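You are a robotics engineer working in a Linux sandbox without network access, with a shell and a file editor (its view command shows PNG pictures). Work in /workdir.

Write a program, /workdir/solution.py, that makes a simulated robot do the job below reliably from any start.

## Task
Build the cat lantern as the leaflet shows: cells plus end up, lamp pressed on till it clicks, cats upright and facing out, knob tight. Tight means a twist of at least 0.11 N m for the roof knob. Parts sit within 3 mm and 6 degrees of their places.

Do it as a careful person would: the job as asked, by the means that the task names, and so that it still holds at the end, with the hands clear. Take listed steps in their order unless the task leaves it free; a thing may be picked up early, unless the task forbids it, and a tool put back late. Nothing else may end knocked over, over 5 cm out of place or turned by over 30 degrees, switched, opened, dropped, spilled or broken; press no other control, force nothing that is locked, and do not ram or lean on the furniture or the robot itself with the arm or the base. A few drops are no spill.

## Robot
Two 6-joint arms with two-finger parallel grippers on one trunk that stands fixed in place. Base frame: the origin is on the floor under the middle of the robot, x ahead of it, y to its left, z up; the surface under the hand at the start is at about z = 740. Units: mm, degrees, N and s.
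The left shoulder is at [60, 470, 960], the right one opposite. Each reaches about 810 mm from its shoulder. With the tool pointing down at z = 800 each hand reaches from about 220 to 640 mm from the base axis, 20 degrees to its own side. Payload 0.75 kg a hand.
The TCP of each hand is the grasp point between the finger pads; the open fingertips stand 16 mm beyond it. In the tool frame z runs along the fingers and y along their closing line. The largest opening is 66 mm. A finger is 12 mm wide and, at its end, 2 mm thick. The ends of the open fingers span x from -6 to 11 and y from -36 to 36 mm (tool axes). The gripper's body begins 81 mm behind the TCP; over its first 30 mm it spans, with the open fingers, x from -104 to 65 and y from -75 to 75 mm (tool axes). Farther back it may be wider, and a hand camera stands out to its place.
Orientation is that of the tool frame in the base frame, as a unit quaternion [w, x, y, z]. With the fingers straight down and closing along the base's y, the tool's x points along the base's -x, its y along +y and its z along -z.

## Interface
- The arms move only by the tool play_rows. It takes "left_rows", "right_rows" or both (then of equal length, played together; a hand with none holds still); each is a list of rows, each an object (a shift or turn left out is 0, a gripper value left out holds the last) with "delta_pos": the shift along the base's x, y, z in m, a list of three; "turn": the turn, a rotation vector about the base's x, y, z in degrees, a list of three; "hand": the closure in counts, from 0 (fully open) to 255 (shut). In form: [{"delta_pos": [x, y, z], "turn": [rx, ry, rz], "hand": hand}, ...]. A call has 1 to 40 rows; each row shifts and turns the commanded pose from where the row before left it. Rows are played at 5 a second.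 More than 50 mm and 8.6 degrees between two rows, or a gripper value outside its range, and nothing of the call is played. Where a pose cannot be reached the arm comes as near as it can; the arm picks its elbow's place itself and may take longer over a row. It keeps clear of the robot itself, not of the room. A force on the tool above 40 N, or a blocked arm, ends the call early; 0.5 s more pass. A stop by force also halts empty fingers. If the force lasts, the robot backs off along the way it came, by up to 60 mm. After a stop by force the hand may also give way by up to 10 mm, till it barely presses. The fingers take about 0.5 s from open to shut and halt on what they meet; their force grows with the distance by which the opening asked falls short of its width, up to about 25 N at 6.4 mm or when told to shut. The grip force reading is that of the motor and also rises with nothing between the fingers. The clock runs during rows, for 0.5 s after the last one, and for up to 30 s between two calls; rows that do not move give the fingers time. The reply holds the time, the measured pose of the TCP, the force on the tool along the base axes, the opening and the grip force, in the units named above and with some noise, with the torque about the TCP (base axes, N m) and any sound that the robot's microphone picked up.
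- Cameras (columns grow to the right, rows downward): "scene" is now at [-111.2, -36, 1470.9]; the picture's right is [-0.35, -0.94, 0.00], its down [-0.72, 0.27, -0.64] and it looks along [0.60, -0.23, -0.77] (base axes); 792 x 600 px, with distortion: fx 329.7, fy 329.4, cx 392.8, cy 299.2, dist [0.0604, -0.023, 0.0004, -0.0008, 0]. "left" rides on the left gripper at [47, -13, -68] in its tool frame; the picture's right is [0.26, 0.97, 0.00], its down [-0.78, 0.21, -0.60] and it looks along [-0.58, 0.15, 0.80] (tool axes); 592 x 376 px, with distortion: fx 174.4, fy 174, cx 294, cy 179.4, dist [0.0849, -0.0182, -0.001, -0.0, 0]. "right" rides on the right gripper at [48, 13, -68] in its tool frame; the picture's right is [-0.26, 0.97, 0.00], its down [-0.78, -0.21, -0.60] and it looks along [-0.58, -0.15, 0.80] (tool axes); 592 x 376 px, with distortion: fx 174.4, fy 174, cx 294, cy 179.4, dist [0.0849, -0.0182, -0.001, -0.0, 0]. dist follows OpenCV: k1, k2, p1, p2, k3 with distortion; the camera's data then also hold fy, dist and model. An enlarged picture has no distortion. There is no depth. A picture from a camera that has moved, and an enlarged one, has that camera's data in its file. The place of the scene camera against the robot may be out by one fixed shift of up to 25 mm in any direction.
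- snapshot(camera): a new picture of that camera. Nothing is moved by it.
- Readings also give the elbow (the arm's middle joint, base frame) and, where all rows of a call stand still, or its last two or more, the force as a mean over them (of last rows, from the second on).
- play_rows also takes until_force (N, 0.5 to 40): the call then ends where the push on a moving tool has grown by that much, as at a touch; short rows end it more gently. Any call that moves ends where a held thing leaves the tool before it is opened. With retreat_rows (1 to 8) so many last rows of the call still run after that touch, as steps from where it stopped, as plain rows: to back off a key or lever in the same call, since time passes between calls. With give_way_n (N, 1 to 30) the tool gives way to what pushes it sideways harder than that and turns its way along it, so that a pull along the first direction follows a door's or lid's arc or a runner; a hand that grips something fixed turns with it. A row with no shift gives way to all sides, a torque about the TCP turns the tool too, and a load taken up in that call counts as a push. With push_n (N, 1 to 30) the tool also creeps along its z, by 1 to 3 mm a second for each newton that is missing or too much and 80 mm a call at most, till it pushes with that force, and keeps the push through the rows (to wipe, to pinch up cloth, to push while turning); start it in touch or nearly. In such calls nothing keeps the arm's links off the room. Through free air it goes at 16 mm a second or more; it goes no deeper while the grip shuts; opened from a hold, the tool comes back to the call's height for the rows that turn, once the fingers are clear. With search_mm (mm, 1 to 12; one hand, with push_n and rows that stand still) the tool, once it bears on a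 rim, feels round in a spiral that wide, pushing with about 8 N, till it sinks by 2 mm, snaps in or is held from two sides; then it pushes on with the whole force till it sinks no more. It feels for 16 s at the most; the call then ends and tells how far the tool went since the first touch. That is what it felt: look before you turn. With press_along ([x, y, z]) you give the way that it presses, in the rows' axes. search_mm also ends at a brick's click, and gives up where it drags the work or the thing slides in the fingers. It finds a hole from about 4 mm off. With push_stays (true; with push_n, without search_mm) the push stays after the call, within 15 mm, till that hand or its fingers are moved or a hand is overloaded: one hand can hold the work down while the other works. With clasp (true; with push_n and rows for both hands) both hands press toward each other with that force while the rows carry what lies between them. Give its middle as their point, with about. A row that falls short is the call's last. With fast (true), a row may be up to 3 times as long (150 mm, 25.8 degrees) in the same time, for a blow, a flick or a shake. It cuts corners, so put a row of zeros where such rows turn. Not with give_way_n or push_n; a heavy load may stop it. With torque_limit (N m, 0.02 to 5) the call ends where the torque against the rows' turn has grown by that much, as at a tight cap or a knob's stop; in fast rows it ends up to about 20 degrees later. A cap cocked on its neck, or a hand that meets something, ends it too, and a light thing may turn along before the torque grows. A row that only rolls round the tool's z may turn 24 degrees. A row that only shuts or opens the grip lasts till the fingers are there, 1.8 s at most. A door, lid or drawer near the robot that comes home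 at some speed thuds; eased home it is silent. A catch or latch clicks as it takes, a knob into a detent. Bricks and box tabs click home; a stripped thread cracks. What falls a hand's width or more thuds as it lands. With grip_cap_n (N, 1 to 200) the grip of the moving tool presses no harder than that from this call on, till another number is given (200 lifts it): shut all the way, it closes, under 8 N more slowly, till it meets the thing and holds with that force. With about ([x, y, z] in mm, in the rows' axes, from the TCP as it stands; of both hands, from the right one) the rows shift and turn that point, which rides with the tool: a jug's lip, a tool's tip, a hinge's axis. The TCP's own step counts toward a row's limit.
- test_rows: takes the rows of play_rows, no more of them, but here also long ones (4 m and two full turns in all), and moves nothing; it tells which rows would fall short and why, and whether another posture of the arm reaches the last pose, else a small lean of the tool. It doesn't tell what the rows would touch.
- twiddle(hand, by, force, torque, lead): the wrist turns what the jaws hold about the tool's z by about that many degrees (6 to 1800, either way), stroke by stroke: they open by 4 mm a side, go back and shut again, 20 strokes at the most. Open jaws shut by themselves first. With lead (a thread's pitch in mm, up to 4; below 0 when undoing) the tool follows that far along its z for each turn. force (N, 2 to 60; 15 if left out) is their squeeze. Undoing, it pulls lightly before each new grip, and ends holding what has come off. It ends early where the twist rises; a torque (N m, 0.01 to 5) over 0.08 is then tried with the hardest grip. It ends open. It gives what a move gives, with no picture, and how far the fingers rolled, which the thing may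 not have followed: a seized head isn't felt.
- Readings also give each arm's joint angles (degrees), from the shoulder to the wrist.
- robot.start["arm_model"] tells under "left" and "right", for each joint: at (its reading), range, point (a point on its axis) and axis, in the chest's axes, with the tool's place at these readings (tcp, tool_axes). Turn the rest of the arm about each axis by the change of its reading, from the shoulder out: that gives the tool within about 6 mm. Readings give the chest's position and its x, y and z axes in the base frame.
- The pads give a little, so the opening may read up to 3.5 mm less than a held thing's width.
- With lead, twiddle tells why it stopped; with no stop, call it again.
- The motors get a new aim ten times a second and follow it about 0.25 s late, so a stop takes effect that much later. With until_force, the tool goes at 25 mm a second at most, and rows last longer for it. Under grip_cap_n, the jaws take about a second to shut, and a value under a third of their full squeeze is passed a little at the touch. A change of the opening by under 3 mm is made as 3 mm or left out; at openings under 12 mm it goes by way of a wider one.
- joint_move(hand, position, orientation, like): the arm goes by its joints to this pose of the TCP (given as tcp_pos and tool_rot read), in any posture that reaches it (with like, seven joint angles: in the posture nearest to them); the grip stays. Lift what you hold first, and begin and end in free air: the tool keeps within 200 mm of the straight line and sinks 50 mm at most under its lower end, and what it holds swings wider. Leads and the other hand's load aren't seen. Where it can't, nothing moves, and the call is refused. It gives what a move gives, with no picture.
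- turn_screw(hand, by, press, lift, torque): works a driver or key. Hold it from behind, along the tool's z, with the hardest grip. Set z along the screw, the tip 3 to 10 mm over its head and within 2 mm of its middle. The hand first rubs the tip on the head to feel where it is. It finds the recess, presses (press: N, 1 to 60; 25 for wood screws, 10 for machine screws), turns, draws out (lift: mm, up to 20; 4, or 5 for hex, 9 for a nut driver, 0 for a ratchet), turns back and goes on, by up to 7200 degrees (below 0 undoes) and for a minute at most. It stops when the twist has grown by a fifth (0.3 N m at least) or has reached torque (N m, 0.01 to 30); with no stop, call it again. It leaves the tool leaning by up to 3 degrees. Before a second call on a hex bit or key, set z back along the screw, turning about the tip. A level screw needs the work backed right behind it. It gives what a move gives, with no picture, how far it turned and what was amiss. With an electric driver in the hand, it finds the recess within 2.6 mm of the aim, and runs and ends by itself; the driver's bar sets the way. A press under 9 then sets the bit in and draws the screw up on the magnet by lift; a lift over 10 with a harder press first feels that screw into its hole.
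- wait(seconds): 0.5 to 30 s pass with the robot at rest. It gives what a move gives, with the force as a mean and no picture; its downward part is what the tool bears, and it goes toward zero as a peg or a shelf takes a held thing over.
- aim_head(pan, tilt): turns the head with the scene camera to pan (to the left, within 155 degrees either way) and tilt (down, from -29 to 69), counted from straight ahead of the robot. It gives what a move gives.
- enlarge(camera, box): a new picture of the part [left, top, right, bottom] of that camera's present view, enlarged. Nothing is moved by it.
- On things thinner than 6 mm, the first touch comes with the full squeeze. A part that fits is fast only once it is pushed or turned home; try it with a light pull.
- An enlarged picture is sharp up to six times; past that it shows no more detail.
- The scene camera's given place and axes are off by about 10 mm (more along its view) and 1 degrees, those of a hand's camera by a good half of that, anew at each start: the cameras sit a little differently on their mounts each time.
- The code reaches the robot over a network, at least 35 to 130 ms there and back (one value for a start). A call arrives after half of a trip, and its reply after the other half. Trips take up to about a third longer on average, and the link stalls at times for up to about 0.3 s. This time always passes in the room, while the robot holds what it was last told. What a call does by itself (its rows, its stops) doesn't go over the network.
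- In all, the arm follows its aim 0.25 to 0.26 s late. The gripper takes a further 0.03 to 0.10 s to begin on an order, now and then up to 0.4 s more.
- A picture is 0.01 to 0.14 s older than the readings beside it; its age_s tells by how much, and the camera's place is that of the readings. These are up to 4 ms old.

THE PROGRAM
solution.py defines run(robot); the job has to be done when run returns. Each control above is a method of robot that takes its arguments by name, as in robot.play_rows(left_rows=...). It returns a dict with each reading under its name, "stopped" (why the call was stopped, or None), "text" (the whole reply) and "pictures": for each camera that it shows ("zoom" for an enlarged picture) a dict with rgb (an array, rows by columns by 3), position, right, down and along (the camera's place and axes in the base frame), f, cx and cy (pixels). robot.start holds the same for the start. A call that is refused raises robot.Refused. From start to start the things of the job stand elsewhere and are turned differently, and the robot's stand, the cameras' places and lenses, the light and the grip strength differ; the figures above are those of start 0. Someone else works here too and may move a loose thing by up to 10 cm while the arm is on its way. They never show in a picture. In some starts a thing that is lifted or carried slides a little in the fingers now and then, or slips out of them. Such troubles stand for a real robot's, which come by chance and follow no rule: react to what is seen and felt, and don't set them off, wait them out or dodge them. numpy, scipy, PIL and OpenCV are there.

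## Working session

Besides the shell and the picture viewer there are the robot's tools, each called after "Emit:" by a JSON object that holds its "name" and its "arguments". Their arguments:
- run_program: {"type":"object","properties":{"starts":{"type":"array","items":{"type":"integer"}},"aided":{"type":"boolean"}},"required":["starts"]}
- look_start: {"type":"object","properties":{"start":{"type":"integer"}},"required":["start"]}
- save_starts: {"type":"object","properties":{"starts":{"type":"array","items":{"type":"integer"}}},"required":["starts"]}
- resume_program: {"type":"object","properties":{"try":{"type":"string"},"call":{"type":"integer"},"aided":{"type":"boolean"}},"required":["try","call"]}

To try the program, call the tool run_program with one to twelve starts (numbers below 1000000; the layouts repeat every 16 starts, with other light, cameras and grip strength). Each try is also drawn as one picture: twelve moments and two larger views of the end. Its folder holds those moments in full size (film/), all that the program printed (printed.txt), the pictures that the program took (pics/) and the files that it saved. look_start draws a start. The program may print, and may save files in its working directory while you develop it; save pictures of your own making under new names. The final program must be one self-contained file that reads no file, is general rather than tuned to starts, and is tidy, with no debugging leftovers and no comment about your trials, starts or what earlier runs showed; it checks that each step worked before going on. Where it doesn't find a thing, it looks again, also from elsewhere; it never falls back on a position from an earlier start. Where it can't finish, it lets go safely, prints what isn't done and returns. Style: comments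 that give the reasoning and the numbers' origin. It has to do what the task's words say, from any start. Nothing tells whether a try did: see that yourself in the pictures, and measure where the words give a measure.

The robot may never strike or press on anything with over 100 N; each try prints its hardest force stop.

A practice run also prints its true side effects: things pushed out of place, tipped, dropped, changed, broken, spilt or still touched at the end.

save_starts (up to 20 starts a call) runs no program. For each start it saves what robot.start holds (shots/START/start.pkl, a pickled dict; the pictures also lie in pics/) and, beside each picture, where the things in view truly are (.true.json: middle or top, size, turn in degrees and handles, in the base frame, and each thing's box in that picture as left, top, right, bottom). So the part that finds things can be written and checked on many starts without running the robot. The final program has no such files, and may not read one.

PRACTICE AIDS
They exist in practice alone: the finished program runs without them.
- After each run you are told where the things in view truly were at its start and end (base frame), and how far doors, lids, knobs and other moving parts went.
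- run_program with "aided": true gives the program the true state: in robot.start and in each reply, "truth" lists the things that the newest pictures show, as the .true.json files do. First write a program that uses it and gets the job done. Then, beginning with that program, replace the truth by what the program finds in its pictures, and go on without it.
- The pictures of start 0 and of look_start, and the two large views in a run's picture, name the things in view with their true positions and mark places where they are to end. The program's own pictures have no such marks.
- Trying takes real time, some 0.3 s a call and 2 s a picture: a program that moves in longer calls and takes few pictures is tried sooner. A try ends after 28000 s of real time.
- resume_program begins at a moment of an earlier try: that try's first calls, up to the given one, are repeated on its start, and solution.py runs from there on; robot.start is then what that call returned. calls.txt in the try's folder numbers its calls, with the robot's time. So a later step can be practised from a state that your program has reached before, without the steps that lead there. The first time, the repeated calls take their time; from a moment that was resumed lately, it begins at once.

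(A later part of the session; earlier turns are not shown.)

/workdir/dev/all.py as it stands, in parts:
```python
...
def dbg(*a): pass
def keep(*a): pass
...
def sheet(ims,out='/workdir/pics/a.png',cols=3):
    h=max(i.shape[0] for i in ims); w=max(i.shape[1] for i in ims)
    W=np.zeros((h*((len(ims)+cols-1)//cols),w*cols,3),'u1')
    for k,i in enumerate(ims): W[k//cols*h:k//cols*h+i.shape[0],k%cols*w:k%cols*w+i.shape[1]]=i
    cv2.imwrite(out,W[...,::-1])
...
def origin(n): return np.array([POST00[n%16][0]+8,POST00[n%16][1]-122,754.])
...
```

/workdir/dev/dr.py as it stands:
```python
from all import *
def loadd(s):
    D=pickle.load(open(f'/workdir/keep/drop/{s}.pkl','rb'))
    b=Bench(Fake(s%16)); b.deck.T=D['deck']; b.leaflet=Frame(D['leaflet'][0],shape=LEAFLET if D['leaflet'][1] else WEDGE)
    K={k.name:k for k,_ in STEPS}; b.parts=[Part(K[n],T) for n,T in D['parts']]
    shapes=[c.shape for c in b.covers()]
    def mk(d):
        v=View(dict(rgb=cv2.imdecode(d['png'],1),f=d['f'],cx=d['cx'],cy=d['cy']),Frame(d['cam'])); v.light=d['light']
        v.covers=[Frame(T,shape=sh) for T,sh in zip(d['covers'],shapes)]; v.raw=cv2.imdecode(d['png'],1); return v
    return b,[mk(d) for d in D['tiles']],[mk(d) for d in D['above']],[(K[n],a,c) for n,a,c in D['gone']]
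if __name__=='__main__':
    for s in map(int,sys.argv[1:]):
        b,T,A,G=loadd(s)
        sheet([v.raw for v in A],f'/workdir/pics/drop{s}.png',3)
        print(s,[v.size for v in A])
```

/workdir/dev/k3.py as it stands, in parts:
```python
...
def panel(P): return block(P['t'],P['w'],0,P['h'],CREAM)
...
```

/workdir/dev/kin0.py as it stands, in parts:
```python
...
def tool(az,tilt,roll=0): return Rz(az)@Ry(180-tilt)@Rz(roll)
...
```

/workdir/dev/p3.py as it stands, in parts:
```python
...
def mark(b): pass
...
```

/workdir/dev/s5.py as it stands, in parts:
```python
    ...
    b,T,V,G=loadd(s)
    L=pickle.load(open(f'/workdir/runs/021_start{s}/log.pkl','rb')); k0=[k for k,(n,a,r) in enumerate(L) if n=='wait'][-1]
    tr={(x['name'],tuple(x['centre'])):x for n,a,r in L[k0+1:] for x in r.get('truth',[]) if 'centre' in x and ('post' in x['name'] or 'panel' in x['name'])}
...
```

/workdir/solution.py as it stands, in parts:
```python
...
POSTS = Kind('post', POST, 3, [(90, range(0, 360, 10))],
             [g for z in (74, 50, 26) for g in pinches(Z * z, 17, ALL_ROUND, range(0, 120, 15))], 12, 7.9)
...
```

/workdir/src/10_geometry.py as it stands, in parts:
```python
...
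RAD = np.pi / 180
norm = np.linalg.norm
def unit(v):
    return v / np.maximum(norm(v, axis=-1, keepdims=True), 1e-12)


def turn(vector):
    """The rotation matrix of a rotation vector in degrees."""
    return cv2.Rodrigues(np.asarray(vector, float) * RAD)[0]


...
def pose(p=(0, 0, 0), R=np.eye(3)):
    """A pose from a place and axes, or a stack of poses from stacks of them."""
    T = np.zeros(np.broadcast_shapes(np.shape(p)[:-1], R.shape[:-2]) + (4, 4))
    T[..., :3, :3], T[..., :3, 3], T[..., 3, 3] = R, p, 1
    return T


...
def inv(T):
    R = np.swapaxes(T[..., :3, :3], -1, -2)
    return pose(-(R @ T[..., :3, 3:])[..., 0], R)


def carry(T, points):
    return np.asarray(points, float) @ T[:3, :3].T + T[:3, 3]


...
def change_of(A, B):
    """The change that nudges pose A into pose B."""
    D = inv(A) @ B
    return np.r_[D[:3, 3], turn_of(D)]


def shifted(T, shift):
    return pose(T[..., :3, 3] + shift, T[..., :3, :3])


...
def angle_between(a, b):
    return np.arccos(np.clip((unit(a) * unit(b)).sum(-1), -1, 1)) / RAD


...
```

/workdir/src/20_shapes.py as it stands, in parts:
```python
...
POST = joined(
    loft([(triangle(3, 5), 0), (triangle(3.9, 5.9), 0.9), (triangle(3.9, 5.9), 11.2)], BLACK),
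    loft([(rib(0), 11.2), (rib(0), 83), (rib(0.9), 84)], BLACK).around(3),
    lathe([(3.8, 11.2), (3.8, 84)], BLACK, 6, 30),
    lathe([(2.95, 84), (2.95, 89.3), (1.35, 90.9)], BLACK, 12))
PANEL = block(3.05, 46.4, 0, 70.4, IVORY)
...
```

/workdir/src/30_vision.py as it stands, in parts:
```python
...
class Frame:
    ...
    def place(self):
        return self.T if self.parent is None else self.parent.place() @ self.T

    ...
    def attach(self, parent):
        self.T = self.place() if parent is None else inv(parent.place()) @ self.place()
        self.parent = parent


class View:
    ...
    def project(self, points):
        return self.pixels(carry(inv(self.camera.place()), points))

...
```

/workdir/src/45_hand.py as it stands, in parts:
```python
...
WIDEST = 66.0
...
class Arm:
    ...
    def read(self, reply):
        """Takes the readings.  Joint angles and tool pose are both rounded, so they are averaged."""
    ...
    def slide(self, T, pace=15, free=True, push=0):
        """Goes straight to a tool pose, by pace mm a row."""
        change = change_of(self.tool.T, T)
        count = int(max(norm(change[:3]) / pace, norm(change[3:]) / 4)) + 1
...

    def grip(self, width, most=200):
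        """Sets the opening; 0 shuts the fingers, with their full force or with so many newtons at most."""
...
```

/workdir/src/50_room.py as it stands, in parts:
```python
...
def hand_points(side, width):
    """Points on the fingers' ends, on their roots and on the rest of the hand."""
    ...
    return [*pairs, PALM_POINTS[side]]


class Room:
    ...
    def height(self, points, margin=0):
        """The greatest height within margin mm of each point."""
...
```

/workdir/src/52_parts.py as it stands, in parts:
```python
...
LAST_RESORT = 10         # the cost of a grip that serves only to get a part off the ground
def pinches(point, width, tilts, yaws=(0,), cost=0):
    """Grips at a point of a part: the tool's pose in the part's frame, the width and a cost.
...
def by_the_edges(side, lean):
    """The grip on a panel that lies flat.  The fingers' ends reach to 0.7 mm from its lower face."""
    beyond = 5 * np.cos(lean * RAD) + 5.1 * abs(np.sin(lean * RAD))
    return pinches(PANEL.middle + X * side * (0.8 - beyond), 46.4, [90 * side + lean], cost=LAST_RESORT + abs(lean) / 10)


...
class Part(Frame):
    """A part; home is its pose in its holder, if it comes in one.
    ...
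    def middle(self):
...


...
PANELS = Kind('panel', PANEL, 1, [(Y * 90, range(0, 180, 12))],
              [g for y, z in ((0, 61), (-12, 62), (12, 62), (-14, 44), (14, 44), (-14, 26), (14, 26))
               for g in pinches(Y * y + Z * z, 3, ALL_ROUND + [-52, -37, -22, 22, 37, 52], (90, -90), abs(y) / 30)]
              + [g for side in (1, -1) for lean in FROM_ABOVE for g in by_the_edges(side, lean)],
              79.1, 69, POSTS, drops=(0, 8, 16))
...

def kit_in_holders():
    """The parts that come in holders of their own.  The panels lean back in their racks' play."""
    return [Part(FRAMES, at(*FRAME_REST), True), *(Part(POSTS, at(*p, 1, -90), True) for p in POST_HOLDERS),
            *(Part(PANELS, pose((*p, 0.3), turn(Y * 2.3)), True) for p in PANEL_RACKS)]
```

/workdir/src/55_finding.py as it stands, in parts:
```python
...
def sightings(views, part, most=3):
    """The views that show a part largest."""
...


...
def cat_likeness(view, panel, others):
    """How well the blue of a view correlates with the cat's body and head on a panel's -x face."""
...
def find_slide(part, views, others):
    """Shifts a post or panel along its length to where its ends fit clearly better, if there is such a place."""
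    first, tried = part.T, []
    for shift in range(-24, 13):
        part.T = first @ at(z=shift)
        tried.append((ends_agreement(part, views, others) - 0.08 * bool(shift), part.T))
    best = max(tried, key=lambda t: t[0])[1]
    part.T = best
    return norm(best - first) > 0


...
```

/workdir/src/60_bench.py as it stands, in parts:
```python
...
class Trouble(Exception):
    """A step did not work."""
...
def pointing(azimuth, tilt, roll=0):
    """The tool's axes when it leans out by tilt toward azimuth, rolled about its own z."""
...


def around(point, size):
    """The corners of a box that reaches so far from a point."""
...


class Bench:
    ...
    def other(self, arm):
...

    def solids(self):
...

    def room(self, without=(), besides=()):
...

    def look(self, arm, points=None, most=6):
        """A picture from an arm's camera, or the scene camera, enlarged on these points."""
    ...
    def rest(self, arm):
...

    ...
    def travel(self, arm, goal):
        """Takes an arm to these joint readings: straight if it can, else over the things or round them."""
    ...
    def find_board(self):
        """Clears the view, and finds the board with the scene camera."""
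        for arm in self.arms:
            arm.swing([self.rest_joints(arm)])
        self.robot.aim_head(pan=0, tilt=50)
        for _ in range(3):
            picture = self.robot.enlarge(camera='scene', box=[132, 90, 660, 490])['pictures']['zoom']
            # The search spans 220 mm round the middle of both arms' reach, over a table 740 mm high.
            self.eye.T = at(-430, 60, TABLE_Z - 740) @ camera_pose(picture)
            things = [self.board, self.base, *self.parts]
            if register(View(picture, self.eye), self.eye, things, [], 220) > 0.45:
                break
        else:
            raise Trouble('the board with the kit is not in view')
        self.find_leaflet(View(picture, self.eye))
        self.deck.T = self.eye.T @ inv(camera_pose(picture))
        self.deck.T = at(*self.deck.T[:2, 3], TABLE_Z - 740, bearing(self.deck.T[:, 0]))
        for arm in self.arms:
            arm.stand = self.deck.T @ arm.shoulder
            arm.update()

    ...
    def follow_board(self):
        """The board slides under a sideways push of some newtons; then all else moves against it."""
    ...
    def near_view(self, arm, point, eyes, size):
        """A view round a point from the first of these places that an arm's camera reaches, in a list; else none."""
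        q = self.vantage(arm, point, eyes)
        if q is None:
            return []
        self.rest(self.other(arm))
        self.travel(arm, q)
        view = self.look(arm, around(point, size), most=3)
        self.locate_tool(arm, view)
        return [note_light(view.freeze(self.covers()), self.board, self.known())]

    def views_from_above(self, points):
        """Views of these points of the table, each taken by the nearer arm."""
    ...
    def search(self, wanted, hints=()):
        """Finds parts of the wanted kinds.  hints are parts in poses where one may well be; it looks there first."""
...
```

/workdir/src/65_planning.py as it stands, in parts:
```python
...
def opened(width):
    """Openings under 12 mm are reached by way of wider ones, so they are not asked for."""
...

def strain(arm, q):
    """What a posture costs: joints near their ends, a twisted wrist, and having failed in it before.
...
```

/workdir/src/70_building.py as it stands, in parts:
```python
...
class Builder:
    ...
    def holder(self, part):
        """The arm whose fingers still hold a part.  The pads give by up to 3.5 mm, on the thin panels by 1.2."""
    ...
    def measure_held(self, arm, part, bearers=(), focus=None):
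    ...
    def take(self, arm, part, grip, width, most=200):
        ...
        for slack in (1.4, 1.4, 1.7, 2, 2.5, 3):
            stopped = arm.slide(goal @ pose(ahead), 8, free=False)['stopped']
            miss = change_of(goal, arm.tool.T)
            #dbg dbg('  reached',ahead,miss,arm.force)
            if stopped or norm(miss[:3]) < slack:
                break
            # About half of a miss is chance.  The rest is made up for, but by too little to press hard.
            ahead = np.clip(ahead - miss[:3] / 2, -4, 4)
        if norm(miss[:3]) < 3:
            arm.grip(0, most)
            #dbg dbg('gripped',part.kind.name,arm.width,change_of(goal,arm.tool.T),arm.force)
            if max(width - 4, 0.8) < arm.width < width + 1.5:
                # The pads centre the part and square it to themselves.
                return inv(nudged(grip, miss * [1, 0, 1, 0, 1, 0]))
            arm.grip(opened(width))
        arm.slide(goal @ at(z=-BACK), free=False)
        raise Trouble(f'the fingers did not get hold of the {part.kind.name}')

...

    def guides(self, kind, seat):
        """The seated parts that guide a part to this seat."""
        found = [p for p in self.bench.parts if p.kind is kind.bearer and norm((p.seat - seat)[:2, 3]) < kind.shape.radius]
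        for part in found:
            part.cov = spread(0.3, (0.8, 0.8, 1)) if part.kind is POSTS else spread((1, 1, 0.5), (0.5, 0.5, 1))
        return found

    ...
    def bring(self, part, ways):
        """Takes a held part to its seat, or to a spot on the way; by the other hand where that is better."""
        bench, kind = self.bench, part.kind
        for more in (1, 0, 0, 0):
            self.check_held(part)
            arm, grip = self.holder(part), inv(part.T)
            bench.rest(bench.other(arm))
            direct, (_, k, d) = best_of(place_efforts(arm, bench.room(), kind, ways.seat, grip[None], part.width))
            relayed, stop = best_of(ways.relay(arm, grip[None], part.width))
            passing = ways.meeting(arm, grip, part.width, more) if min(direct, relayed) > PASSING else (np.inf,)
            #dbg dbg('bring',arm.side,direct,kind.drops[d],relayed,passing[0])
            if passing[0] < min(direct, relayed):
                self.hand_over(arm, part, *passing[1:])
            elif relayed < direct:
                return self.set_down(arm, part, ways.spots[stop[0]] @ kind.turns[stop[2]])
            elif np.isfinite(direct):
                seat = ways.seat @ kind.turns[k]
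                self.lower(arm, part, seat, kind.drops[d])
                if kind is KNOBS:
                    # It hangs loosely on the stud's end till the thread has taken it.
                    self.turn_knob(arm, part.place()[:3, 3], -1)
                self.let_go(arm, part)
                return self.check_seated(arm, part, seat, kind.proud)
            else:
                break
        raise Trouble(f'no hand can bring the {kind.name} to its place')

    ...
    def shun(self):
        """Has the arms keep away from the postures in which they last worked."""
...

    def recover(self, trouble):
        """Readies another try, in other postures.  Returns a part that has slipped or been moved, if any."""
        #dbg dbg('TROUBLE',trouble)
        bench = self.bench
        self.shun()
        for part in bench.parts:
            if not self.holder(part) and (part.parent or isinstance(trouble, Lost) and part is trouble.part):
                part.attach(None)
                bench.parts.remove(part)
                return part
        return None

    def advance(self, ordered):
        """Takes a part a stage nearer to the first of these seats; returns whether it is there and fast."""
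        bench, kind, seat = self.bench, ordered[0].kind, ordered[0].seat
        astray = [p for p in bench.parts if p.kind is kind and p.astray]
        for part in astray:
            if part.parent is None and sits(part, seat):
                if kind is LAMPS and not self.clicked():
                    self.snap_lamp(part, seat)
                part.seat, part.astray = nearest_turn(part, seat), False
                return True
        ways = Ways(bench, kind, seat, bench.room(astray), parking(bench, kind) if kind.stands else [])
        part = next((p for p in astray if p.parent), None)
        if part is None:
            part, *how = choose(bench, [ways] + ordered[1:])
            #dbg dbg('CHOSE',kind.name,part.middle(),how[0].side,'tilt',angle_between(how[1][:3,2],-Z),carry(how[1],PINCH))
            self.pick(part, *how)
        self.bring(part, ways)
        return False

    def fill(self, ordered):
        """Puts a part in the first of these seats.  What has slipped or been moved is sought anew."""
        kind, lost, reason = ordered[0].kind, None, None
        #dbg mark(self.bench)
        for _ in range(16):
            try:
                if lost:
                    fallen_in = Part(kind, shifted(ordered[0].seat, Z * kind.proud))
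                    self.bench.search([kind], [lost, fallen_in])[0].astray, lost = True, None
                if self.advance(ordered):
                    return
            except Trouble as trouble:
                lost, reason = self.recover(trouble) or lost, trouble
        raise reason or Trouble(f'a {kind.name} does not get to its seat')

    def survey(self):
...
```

```bash
cd /workdir && python - <<'E'
def sub(f,a,b,n=1):
    s=open(f).read(); assert s.count(a)>=1,(f,a); assert n==0 or s.count(a)==n,(f,a,s.count(a)); open(f,'w').write(s.replace(a,b))
f='src/55_finding.py'
sub(f,'''    """Shifts a post or panel along its length to where its ends fit clearly better, if there is such a place."""''',
'''    """Shifts a post or panel along its length to where its ends fit clearly better; returns whether it did."""''')
sub(f,'''    best = max(tried, key=lambda t: t[0])[1]
    part.T = best
    return norm(best - first) > 0
''','''    part.T = max(tried, key=lambda t: t[0])[1]
    return norm(part.T - first) > 0
''')
f='src/52_parts.py'
sub(f,'''    """The grip on a panel that lies flat.  The fingers' ends reach to 0.7 mm from its lower face."""
    beyond = 5 * np.cos(lean * RAD) + 5.1 * abs(np.sin(lean * RAD))
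    return pinches(PANEL.middle + X * side * (0.8 - beyond), 46.4, [90 * side + lean], cost=LAST_RESORT + abs(lean) / 10)
''','''    """The grip on a panel that lies flat, with the fingers' ends halfway down its edges."""
    beyond = 5 * np.cos(lean * RAD) + 5.1 * abs(np.sin(lean * RAD))
    return pinches(PANEL.middle - X * side * beyond, 46.4, [90 * side + lean], cost=LAST_RESORT + abs(lean) / 10)
''')
sub(f,'''def kit_in_holders():''','''# The turns that leave a panel's outline as it is.
FLIPS = [pose(PANEL.middle, turn(axis * 180)) @ pose(-PANEL.middle) for axis in (0 * X, X, Y, Z)]


def kit_in_holders():''')
f='src/70_building.py'
sub(f,'''        if norm(miss[:3]) < 3:
            arm.grip(0, most)
''','''        if norm(miss[:3]) < 3:
            if part.kind is PANELS and width > 10:
                # A flat panel offers 3 mm of edge, so the tips feel for the ground; and it must not buckle.
                arm.slide(goal @ pose(ahead + Z * 2), 2, free=False, push=2)
                miss, most = change_of(goal, arm.tool.T), 8
            arm.grip(0, most)
''')
sub(f,'''    def guides(self, kind, seat):''','''    def read_cat(self, arm, panel):
        """Shows a held panel's faces to the scene camera, and turns its frame to match the cat."""
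        bench = self.bench
        point = np.array([-100, bench.deck.T[1, 3] + 120 * arm.sign, 200])
        toward = unit(bench.eye.T[:3, 3] - point)
        turns = pointing(*np.mgrid[0:360:20, 0:121:15, 0:360:20].reshape(3, -1))
        joints = arm.joints(pose(point - turns @ carry(panel.T, PANEL.middle), turns))
        # The hand has to stay beside the panel or behind it.
        costs = strain(arm, joints) + np.where(turns[..., 2] @ toward > -0.4, 0, np.inf)
        for face in (panel.T[:3, 0], -panel.T[:3, 0]):
            k = np.argmin(costs + (angle_between(turns @ face, toward) / 20) ** 2)
            bench.travel(arm, joints[k])
            self.measure_held(arm, panel)
            view, others = bench.look(None, carry(panel.place(), panel.points)), [t for t in bench.solids() if t is not panel]
            likeness = [cat_likeness(view, Part(PANELS, panel.place() @ flip), others) for flip in FLIPS]
            #dbg dbg('CAT',np.array(likeness)); keep(view,[panel],others,'cat')
            if max(likeness) > 0.55:
                panel.T, panel.unread = panel.T @ FLIPS[np.argmax(likeness)], False
                return
        raise Trouble('the cat on a panel cannot be made out')

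    def guides(self, kind, seat):''')
sub(f,'''            bench.rest(bench.other(arm))
            direct, (_, k, d)''','''            bench.rest(bench.other(arm))
            if part.unread and part.width < 10:
                return self.read_cat(arm, part)
            direct, (_, k, d)''')
sub(f,'''    def recover(self, trouble):
        """Readies another try, in other postures.  Returns a part that has slipped or been moved, if any."""
        #dbg dbg('TROUBLE',trouble)
        bench = self.bench
        self.shun()
        for part in bench.parts:
            if not self.holder(part) and (part.parent or isinstance(trouble, Lost) and part is trouble.part):
                part.attach(None)
                bench.parts.remove(part)
                return part
        return None
''','''    def get_clear(self, arm):
        """Lifts a hand and what it holds straight out from among the things, and opens it if it is empty."""
        held = [carry(part.place(), part.points) for part in self.bench.parts if part.parent is arm.tool]
        points = np.concatenate([carry(arm.tool.T, hand_points(arm.side, arm.width)[0]), *held])
        rise = (self.bench.room().height(points, 4) - points[:, 2]).max() + 6
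        if rise > 0:
            arm.slide(shifted(arm.tool.T, Z * rise), 6, free=False)
        if not held and arm.width < opened(0) - 1:
            arm.grip(opened(0))

    def recover(self, trouble):
        """Readies another try, in other postures.  Returns a part that has slipped or been moved, if any."""
        #dbg dbg('TROUBLE',trouble)
        bench, lost = self.bench, None
        self.shun()
        for part in bench.parts:
            if not self.holder(part) and (part.parent or isinstance(trouble, Lost) and part is trouble.part):
                slipped, lost = part.parent, part
                part.attach(None)
                # What slips over its holder mostly falls back into it, so it is first sought there.
                if slipped and part.home is not None and norm((part.T - part.home)[:2, 3]) < 15:
                    part.T, lost = part.home, None
        for arm in bench.arms:
            self.get_clear(arm)
        if lost:
            bench.parts.remove(lost)
        return lost

    def seek(self, lost, seat):
        """Finds a part anew: where it was, in its seat, tipped in its holder, or anywhere else."""
        kind = lost.kind
        hints = [lost, Part(kind, shifted(seat, Z * kind.proud))]
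        if kind is PANELS and lost.home is not None:
            # It then leans by about 40 degrees over an end of its slot.
            hints += [Part(kind, pose(carry(lost.home, kind.shape.middle) + [0, 16.5 * side, 5.5], turn(X * -40 * side))
                           @ pose(-kind.shape.middle)) for side in (1, -1)]
        part, = self.bench.search([kind], hints)
        part.astray, part.unread = True, kind is PANELS
''')
sub(f,'''                    fallen_in = Part(kind, shifted(ordered[0].seat, Z * kind.proud))
                    self.bench.search([kind], [lost, fallen_in])[0].astray, lost = True, None
''','''                    self.seek(lost, ordered[0].seat)
                    lost = None
''')
E
grep -n "def pointing" -A4 src/60_bench.py; cat dev/all.py | head -60; cat dev/harness.py dev/state.py
```

```text
10:def pointing(azimuth, tilt, roll=0):
11-    """The tool's axes when it leans out by tilt toward azimuth, rolled about its own z."""
12-    return about(2, azimuth) @ about(1, 180 - tilt) @ about(2, roll)
13-
14-
import glob,pickle,time,json,sys,os,re
ALL=[]
def dbg(*a): pass
def keep(*a): pass
for _f in sorted(glob.glob('/workdir/src/*.py')): exec(compile(re.sub(r'(?m)^(\s*)#dbg ',r'\1',open(_f).read()),_f,'exec'))
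np.set_printoptions(precision=2,suppress=True,linewidth=200)
def load(run):
    L=pickle.load(open(f'/workdir/runs/{run}/log.pkl','rb'))
    for l in L:
        if 'pic' in l and l['pic']['rgb'].ndim<3: l['pic']['rgb']=cv2.imdecode(l['pic']['rgb'],1)
    return L
def static():
    return [Frame(at(),shape=BOARD),Frame(at(),shape=BASE),Frame(at(*FRAME_REST),shape=FRAME)]+[Frame(at(*p,1,-90),shape=POST) for p in POST_HOLDERS]+[Frame(at(*p,.3)@pose(R=turn(Y*2.3)),shape=PANEL) for p in PANEL_RACKS]
def overlay(v,things,others=(),sc=1,title=''):
    im=cv2.resize(v.smooth,None,fx=sc,fy=sc,interpolation=cv2.INTER_CUBIC)
    o=Outline(v,list(things),list(others),most=3000); ok=o.agreement()
    for q,a in zip(o.pixels,ok):
        cv2.circle(im,tuple(np.round(((q+.5)*sc-.5)*8).astype(int)),6,(0,255,0) if a else (255,0,255),-1,cv2.LINE_AA,3)
    cv2.putText(im,title,(3,14),0,.5,(0,255,255),1)
    return im
def sheet(ims,out='/workdir/pics/a.png',cols=3):
    h=max(i.shape[0] for i in ims); w=max(i.shape[1] for i in ims)
    W=np.zeros((h*((len(ims)+cols-1)//cols),w*cols,3),'u1')
    for k,i in enumerate(ims): W[k//cols*h:k//cols*h+i.shape[0],k%cols*w:k%cols*w+i.shape[1]]=i
    cv2.imwrite(out,W[...,::-1])
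class Fake:
    def __init__(s,n): s.start=pickle.load(open(f'/workdir/shots/{n}/start.pkl','rb'))
POST00={0:(382,42),1:(482,-8),2:(482,42),3:(432,92),4:(482,42),5:(382,-58),6:(482,-8),7:(432,-108),8:(432,42),9:(382,-58),10:(382,92),11:(432,-8),12:(432,92),13:(432,-8),14:(482,-58),15:(432,92)}
def origin(n): return np.array([POST00[n%16][0]+8,POST00[n%16][1]-122,754.])
def rundir(run):
    return (glob.glob(f'/workdir/keep/{run}*')+glob.glob(f'/workdir/runs/{run}*'))[0]
class Log:
    def __init__(s,run):
        s.d=rundir(run); s.all=pickle.load(open(s.d+'/log.pkl','rb')); s.start=s.all[0][2]
        s.calls=[l for l in s.all if l[0]!='note']; s.notes=[l[1] for l in s.all if l[0]=='note']
    def pic(s,n):
        k=sum(c[0]=='enlarge' for c in s.calls[:n]); f=sorted(glob.glob(s.d+'/pics/*_zoom.png'),key=lambda f:int(f.split('/')[-1].split('_')[0]))[k]
        p=s.calls[n][2]['pictures']['zoom']; return dict(p,rgb=cv2.imread(f)[...,::-1].copy())
def survey(n):
    """scene views, hand views (frozen), truth of survey run of layout n"""
    L=Log('0[01][089]_start%d'%(16+n)); S=[]; H=[]
    for k in L.notes:
        v=View(L.pic(k['n']),Frame(k['cam'])); v.n=k['n']
        v.covers=[Frame(k['deck'],shape=DECK)]
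        for T,w,F,side in zip(k['tools'],k['widths'],k['forearms'],('right','left')):
            v.covers+=[Frame(T@at(y=s*w/2),shape=f) for f,s in zip(FINGERS,(1,-1))]+[Frame(T,shape=PALMS[side]),Frame(F,shape=LOWER_ARM)]
        (S if k['tag']=='scene' else H).append(v)
    tr={(t['name'],tuple(t['centre'])):t for k in L.notes for t in L.calls[k['n']][2].get('truth',[]) if 'centre' in t}
    return S,H,list(tr.values()),L

# ---- dev harness (not part of the final program)
import resource, pickle, time, builtins, traceback, sys
np.set_printoptions(precision=2,suppress=True,linewidth=200)
_T0=time.time(); _LIMIT=8400
ALL=[]; _OUT=[]; _LOG=[]; _STATE={'t':0,'n':0,'pic':0}
def dbg(*a):
    _OUT.append('%6.1f #%d '%(_STATE['t'],_STATE['n'])+' '.join(('%.2f'%x if isinstance(x,(float,np.floating)) else str(x)) for x in a))
    with open('out.txt','a') as f: f.write(_OUT[-1]+'\n')
def overlay(v,things,others=(),title=''):
    im=v.smooth.copy()
    if things:
        o=Outline(v,list(things),list(others),most=1500); ok=o.agreement()
        for q,a in zip(o.pixels,ok): cv2.circle(im,tuple(np.round(q*8).astype(int)),5,(0,255,0) if a else (255,0,255),-1,cv2.LINE_AA,3)
    cv2.putText(im,title,(3,14),0,.5,(0,255,255),1)
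    return im
def keep(v,things,others=(),title=''):
    _STATE['pic']+=1
    cv2.imwrite('o%04d_%d.jpg'%(_STATE['n'],_STATE['pic']),overlay(v,things,others,'#%d %s'%(_STATE['n'],title))[...,::-1],[1,88])
class Spy:
    def __init__(s,r):
        s._r=r; s.start=r.start; s.Refused=r.Refused; s.state=None
        if r.start.get('t',0)>0:
            s.state=STATES[min(STATES,key=lambda t:abs(t-r.start['t']))]; s.start=fat(s.state['start'])
        _LOG.append(('start',{},s.start))
    def __getattr__(s,n):
        f=getattr(s._r,n)
        def g(**k):
            if time.time()-_T0>_LIMIT: raise TimeoutError('dev limit')
            r=f(**k); _STATE['n']+=1; _STATE['t']=r.get('t',_STATE['t'])
            c={a:b for a,b in r.items() if a!='pictures'}
            c['pictures']={a:{x:y for x,y in p.items() if x!='rgb'} for a,p in r.get('pictures',{}).items()}
            _LOG.append((n,k,c))
            extra=[x for x in r['text'].split('\n') if x.split(':')[0] not in r and 'joints allow' not in x and x.strip()]
            if n not in('enlarge','snapshot') and(r.get('stopped') or extra): dbg('   reply',n,r.get('stopped'),extra)
            return r
        return g
_SAVED={}
def mark(b): dbg('  mem',resource.getrusage(0).ru_maxrss//1024); _SAVED[_STATE['n']]=dump_state(b); pickle.dump(_SAVED,open('states.pkl','wb'))
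_survey=Builder.survey
def survey(self):
    if self.bench.robot.state: load_state(self.bench,self.bench.robot.state)
    else: _survey(self)
Builder.survey=survey
_run=run
def run(robot):
    t=time.time(); c=time.process_time()
    try: _run(Spy(robot))
    except Exception: dbg(traceback.format_exc())
    finally:
        pickle.dump(_LOG,open('log.pkl','wb'))
        dbg('END real %.0f cpu %.0f'%(time.time()-t,time.process_time()-c))
        builtins.print(_OUT[-1][:100]+"".join(x[-300:] for x in _OUT if "Traceback" in x))

# ---- dev: state snapshots for resume_program
import pickle, base64, zlib
def slim(start):
    s={a:b for a,b in start.items() if a!='pictures'}
    s['pictures']={a:dict({x:y for x,y in p.items() if x!='rgb'},shape=np.shape(p['rgb'])) for a,p in start['pictures'].items()}
    return s
def dump_state(b):
    return pickle.loads(pickle.dumps(dict(start=slim(b.robot.start),eye=b.eye.T,deck=b.deck.T,leaflet=(b.leaflet.T,b.leaflet.shape is LEAFLET),
        arms=[{k:v for k,v in a.__dict__.items() if isinstance(v,(np.ndarray,float,int)) or k=='sightings'} for a in b.arms],
        parts=[(p.kind.name,{k:v for k,v in p.__dict__.items() if k not in('kind','shape','points','parent')},[a.tool for a in b.arms].index(p.parent) if p.parent else None) for p in b.parts])))
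def load_state(b,s):
    b.eye.T,b.deck.T,b.surveyed=s['eye'],s['deck'],True
    b.leaflet=Frame(s['leaflet'][0],shape=LEAFLET if s['leaflet'][1] else WEDGE)
    for a,d in zip(b.arms,s['arms']): a.__dict__.update(d); a.update()
    K={k.name:k for k,_ in STEPS}; b.parts=[]
    for name,d,held in s['parts']:
        p=Part(K[name],d['T']); p.__dict__.update(d); p.parent=None if held is None else b.arms[held].tool; b.parts.append(p)
def fat(start):
    for p in start['pictures'].values(): p['rgb']=np.zeros(p['shape'],np.uint8)
    return start
```

```bash
cd /workdir && python - <<'E'
def sub(f,a,b,n=1):
    s=open(f).read(); assert s.count(a)>=1,(f,a); assert n==0 or s.count(a)==n,(f,a,s.count(a)); open(f,'w').write(s.replace(a,b))
f='src/70_building.py'
s=open(f).read()
a=s.index('    def get_clear(self, arm):'); b=s.index('    def advance(self, ordered):')
s=s[:a]+'''    def get_clear(self, arm):
        """Lifts a hand, and what it holds, straight out from among the things."""
        load = [carry(part.place(), part.points) for part in self.bench.parts if part.parent is arm.tool]
        points = np.concatenate([carry(arm.tool.T, hand_points(arm.side, arm.width)[0]), *load])
        rise = (self.bench.room().height(points, 4) - points[:, 2]).max() + 6
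        if rise > 0:
            arm.slide(shifted(arm.tool.T, Z * rise), 6, free=False)

    def note_fall(self, part):
        """Takes a part that has slipped to lie straight below; returns whether that is back in its holder."""
        points = carry(part.place(), part.points)
        fall = max((points[:, 2] - self.bench.room().height(points)).min(), 0)
        part.parent, part.T = None, shifted(part.place(), -Z * fall)
        at_home = part.home is not None and norm((part.T - part.home)[:2, 3]) < 15
        part.T = part.home if at_home else part.T
        return at_home

    def seek(self, lost, seat):
        """Finds a part anew: where it was, in its seat, tipped in its holder, or anywhere else."""
        bench, kind = self.bench, lost.kind
        bench.parts.remove(lost)
        hints = [lost, Part(kind, shifted(seat, Z * kind.proud))]
        if kind is PANELS:
            # A panel that tips in its rack leans by about 40 degrees over an end of the slot.
            hints += [Part(kind, pose(carry(lost.home, PANEL.middle) + [0, 16.5 * side, 5.5], turn(X * -40 * side))
                           @ pose(-PANEL.middle)) for side in (1, -1)]
        try:
            part, = bench.search([kind], hints)
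        except Trouble:
            part, = bench.search([kind], hints)
        part.home, part.astray, part.unread = lost.home, True, kind is PANELS

    def recover(self, trouble, seat):
        """Readies another try, in other postures.  What has slipped or been moved is sought anew."""
        #dbg dbg('TROUBLE',trouble)
        self.shun()
        lost = trouble.part if isinstance(trouble, Lost) and not self.holder(trouble.part) else None
        for part in self.bench.parts:
            if part.parent and not self.holder(part):
                lost = None if self.note_fall(part) else part
        for arm in self.bench.arms:
            self.get_clear(arm)
        if lost:
            self.seek(lost, seat)

'''+s[b:]
a=s.index('    def fill(self, ordered):'); b=s.index('    def survey(self):')
s=s[:a]+'''    def fill(self, ordered):
        """Puts a part in the first of these seats, in as many stages and tries as that takes, up to 16."""
        reason = Trouble(f'a {ordered[0].kind.name} does not get to its seat')
        #dbg mark(self.bench)
        for _ in range(16):
            try:
                if self.advance(ordered):
                    return
            except Trouble as trouble:
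                reason = trouble
                self.recover(trouble, ordered[0].seat)
        raise reason

'''+s[b:]
open(f,'w').write(s)
f='src/60_bench.py'
sub(f,'''        for arm in self.arms:
            self.rest(arm)
        if self.surveyed:
            self.follow_board()
''','''        for arm in self.arms:
            self.rest(arm)
            # Wide open, the fingers hide least from the hand's camera.
            if arm.width < WIDEST - 2:
                arm.grip(WIDEST)
        if self.surveyed:
            self.follow_board()
''')
sub(f,'''        self.rest(self.other(arm))
        self.travel(arm, q)
        view = self.look(arm, around(point, size), most=3)
''','''        try:
            self.rest(self.other(arm))
            self.travel(arm, q)
        except Trouble:
            return []
        view = self.look(arm, around(point, size), most=3)
''')
E
cd dev && (time python p3.py 0 3 5 9) 2>&1 | tail
```

```text
0 56s {'pass': 1, 'strokes': [(152, 7), (320, 0), (320, 0)], 'wring': (0, array([ 50.,  34.,  64.,   0.,  81., -10.]), array([-0.1,  0. , -0. , -0. ,  0. , 11.9]))} sim 903 ['cell: travel left 3  NARROW']
3 43s {'pass': 4, 'strokes': [(24, 30), (120, 25), (120, 25)], 'wring': (16, array([49., 37., 60.,  2., 67., -7.]), array([ 1.2,  0. , -0. , -4. ,  0. , 14.3]))} sim 870 ['panel: travel right 1 NARROW']
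5 42s {'pass': 1, 'strokes': [(168, 15), (320, 0), (320, 0)], 'wring': (0, array([41., 20., 88.,  0., 72., -9.]), array([-0.1,  0. , -0. ,  0. , -0. , 11.9]))} sim 769 []
9 45s {'pass': 2, 'strokes': [(160, 7), (320, 0), (320, 0)], 'wring': (0, array([41., 20., 88.,  0., 72., -9.]), array([-0.1,  0. , -0. ,  0. , -0. , 11.9]))} sim 834 []

real	3m6.619s
user	3m5.332s
sys	0m1.111s
```

```bash
cd /workdir; cd dev; ls ../runs | tail -30; ls ../keep/drop; (nohup python s5.py 64 65 67 71 72 74 > /tmp/s5.out 2>&1 &)
```

```text
019_start51
019_start52
019_start53
019_start54
019_start57
019_start59
019_start60
019_start61
019_start62
019_start63
020_start64
020_start65
020_start66
020_start67
020_start68
020_start71
020_start72
020_start74
020_start75
020_start76
020_start77
020_start79
021_start64
021_start65
021_start66
021_start67
021_start68
021_start71
021_start72
021_start74
64.pkl
65.pkl
67.pkl
71.pkl
72.pkl
74.pkl
```

```bash
cd /workdir && python - <<'E'
def sub(f,a,b,n=1):
    s=open(f).read(); assert s.count(a)>=1,(f,a); assert n==0 or s.count(a)==n,(f,a,s.count(a)); open(f,'w').write(s.replace(a,b))
f='src/70_building.py'
sub(f,'''        for part in self.bench.parts:
            if part.parent and not self.holder(part):
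                lost = None if self.note_fall(part) else part
        for arm in self.bench.arms:
            self.get_clear(arm)
''','''        for arm in self.bench.arms:
            for part in self.bench.parts:
                if part.parent is arm.tool and not self.holder(part):
                    # The fingers may have shut again on a thin end of it.
                    arm.grip(opened(part.width))
                    lost = None if self.note_fall(part) else part
        for arm in self.bench.arms:
            self.get_clear(arm)
''')
E
sleep 420; cat /tmp/s5.out
```

```text
64 [('corner post', array([-187.,   35.,   -6.]), 90), ('cat panel', array([-47.,  96.,   1.]), 90)]
    panel 0.78 [  0.93 352.     0.99] [-47.34  96.07   1.56] tilt 89 TRUE 0.7
    panel 0.57 [  0.69 299.     0.99] [-39.75  99.13   6.56] tilt 75 TRUE 9.7
    panel 0.42 [  0.53 296.     0.95] [-55.34  80.81   1.47] tilt 90 
    panel 0.41 [  0.6  182.     0.88] [132.12 144.34  10.62] tilt 128 
    panel 0.37 [  0.44 357.     0.99] [-32.06  88.88   7.43] tilt 92 
    54 s
    post 0.27 [  0.54 557.     0.56] [-187.55   35.37   -3.52] tilt 90 TRUE 2.6
    post 0.23 [  0.48 558.     0.55] [-193.81   25.67   -3.58] tilt 90 TRUE 11.8
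    post 0.21 [  0.45 612.     0.52] [-182.62   41.02   -8.63] tilt 88 TRUE 7.9
    post 0.20 [  0.59 494.     0.39] [ 19.44 151.5    8.56] tilt 92 
    post 0.18 [  0.37 466.     0.54] [-204.14   10.66   -4.17] tilt 92 
    158 s
65 [('corner post', array([ 8., 25., 53.]), 0), ('cat panel', array([-66., 131.,   1.]), 90)]
    panel 0.83 [  0.97 375.     0.99] [-65.77 130.62   1.6 ] tilt 89 TRUE 0.7
    panel 0.57 [  0.69 280.     0.98] [-72.08 130.34   7.21] tilt 85 TRUE 8.7
    panel 0.56 [  0.68 272.     1.  ] [-57.75 132.62   6.41] tilt 73 TRUE 10.0
    panel 0.51 [  0.62 330.     0.98] [-84.16 127.5    1.41] tilt 89 
    panel 0.32 [  0.56 208.     0.72] [ 92.68 347.82  11.36] tilt 74 
    63 s
    post 0.47 [  0.59 356.     0.88] [15.44 23.66 45.4 ] tilt 1 TRUE 10.7
    post 0.20 [  0.49 650.     0.46] [   0.83 -122.61    9.12] tilt 91 
    post 0.18 [  0.45 646.     0.45] [  10.72 -102.4     9.42] tilt 89 
    post 0.18 [  0.51 642.     0.38] [ -39.36 -123.91    9.61] tilt 91 
    post 0.17 [  0.52 385.     0.39] [ -0.56 358.75   5.61] tilt 92 
    131 s
67 [('corner post', array([-40.,  66.,  19.]), 72), ('cat panel', array([-26., 131.,  22.]), 90)]
```

```bash
cd /workdir/dev && cat > s6.py <<'E'
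# crops round the dropped posts in all views
from dr import *
def truth(s,b):
    L=pickle.load(open(f'/workdir/runs/021_start{s}/log.pkl','rb')); k0=[k for k,(n,a,r) in enumerate(L) if n=='wait'][-1]
    tr={(x['name'],tuple(x['centre'])):x for n,a,r in L[k0+1:] for x in r.get('truth',[]) if 'centre' in x and ('post' in x['name'] or 'panel' in x['name'])}
    tr=[(n,np.array(c)-origin(s),x) for (n,c),x in tr.items() if not any(norm(p.middle()-np.array(c)+origin(s))<6 for p in b.parts)]
    home=[p for p in kit_in_holders() for n,c,x in tr if p.kind.name in n and norm(p.middle()-c)<6 and x['tilt']<8]
    return [t for t in tr if not any(norm(p.middle()-t[1])<6 for p in home)],home
if __name__=='__main__':
  ims=[]
  for s in map(int,sys.argv[1:]):
    b,T,V,G=loadd(s); tr,home=truth(s,b)
    for n,c,x in tr:
        print(s,n,c,{k:v for k,v in x.items() if k not in('box','name','centre')})
        if 'post' not in n: continue
        p=Part(POSTS,pose(c-POST.middle))
        for v in sightings(T+V,p,4):
            u=v.project(c); r=65*v.f/carry(inv(v.camera.place()),c)[2]
            im=cv2.warpAffine(v.raw,np.array([[150/r,0,150-u[0]*150/r],[0,150/r,150-u[1]*150/r]]),(300,300),flags=cv2.INTER_CUBIC)
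            cv2.putText(im,'%d %.1f px/mm'%(s,r/65),(3,14),0,.5,(0,255,255),1); ims.append(im)
  sheet(ims,'/workdir/pics/a.png',4)
E
python s6.py 64 65 67 71 72 74
```

```text
64 corner post [-187.   35.   -6.] {'size': [17.0, 17.0, 90.0], 'yaw': -34.0, 'tilt': 90, 'foot_top_z': [737.0, 760.0]}
64 cat panel [-47.  96.   1.] {'size': [46.0, 3.0, 71.0], 'yaw': -73.0, 'tilt': 90, 'foot_top_z': [754.0, 757.0]}
65 corner post [ 8. 25. 53.] {'size': [17.0, 17.0, 90.0], 'yaw': -91.0, 'tilt': 0, 'foot_top_z': [762.0, 853.0]}
65 cat panel [-66. 131.   1.] {'size': [46.0, 3.0, 71.0], 'yaw': -80.0, 'tilt': 90, 'foot_top_z': [754.0, 757.0]}
67 corner post [-40.  66.  19.] {'size': [17.0, 17.0, 90.0], 'yaw': -171.0, 'tilt': 72, 'foot_top_z': [751.0, 795.0]}
67 cat panel [-26. 131.  22.] {'size': [46.0, 3.0, 71.0], 'yaw': -177.0, 'tilt': 90, 'foot_top_z': [754.0, 797.0]}
71 corner post [46. 68. 19.] {'size': [17.0, 17.0, 90.0], 'yaw': 124.0, 'tilt': 107, 'foot_top_z': [750.0, 796.0]}
71 cat panel [-54. 161.   1.] {'size': [46.0, 3.0, 71.0], 'yaw': -81.0, 'tilt': 90, 'foot_top_z': [754.0, 757.0]}
71 cat panel [ 49. 261.  41.] {'size': [46.0, 3.0, 71.0], 'yaw': -88.0, 'tilt': 42, 'foot_top_z': [753.0, 836.0]}
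71 cat panel [105. 308.  41.] {'size': [46.0, 3.0, 71.0], 'yaw': -93.0, 'tilt': 38, 'foot_top_z': [753.0, 837.0]}
72 corner post [33. 72. 45.] {'size': [17.0, 17.0, 90.0], 'yaw': -90.0, 'tilt': 0, 'foot_top_z': [754.0, 845.0]}
72 corner post [ 59. 141.  12.] {'size': [17.0, 17.0, 90.0], 'yaw': -116.0, 'tilt': 97, 'foot_top_z': [750.0, 783.0]}
72 cat panel [-43. 231.  10.] {'size': [46.0, 3.0, 71.0], 'yaw': -90.0, 'tilt': 75, 'foot_top_z': [753.0, 775.0]}
74 corner post [-72.   0.  21.] {'size': [17.0, 17.0, 90.0], 'yaw': -77.0, 'tilt': 110, 'foot_top_z': [749.0, 800.0]}
74 corner post [41. 78. 20.] {'size': [17.0, 17.0, 90.0], 'yaw': -91.0, 'tilt': 86, 'foot_top_z': [762.0, 786.0]}
74 cat panel [-58. 189.   1.] {'size': [46.0, 3.0, 71.0], 'yaw': -123.0, 'tilt': 90, 'foot_top_z': [754.0, 757.0]}
```

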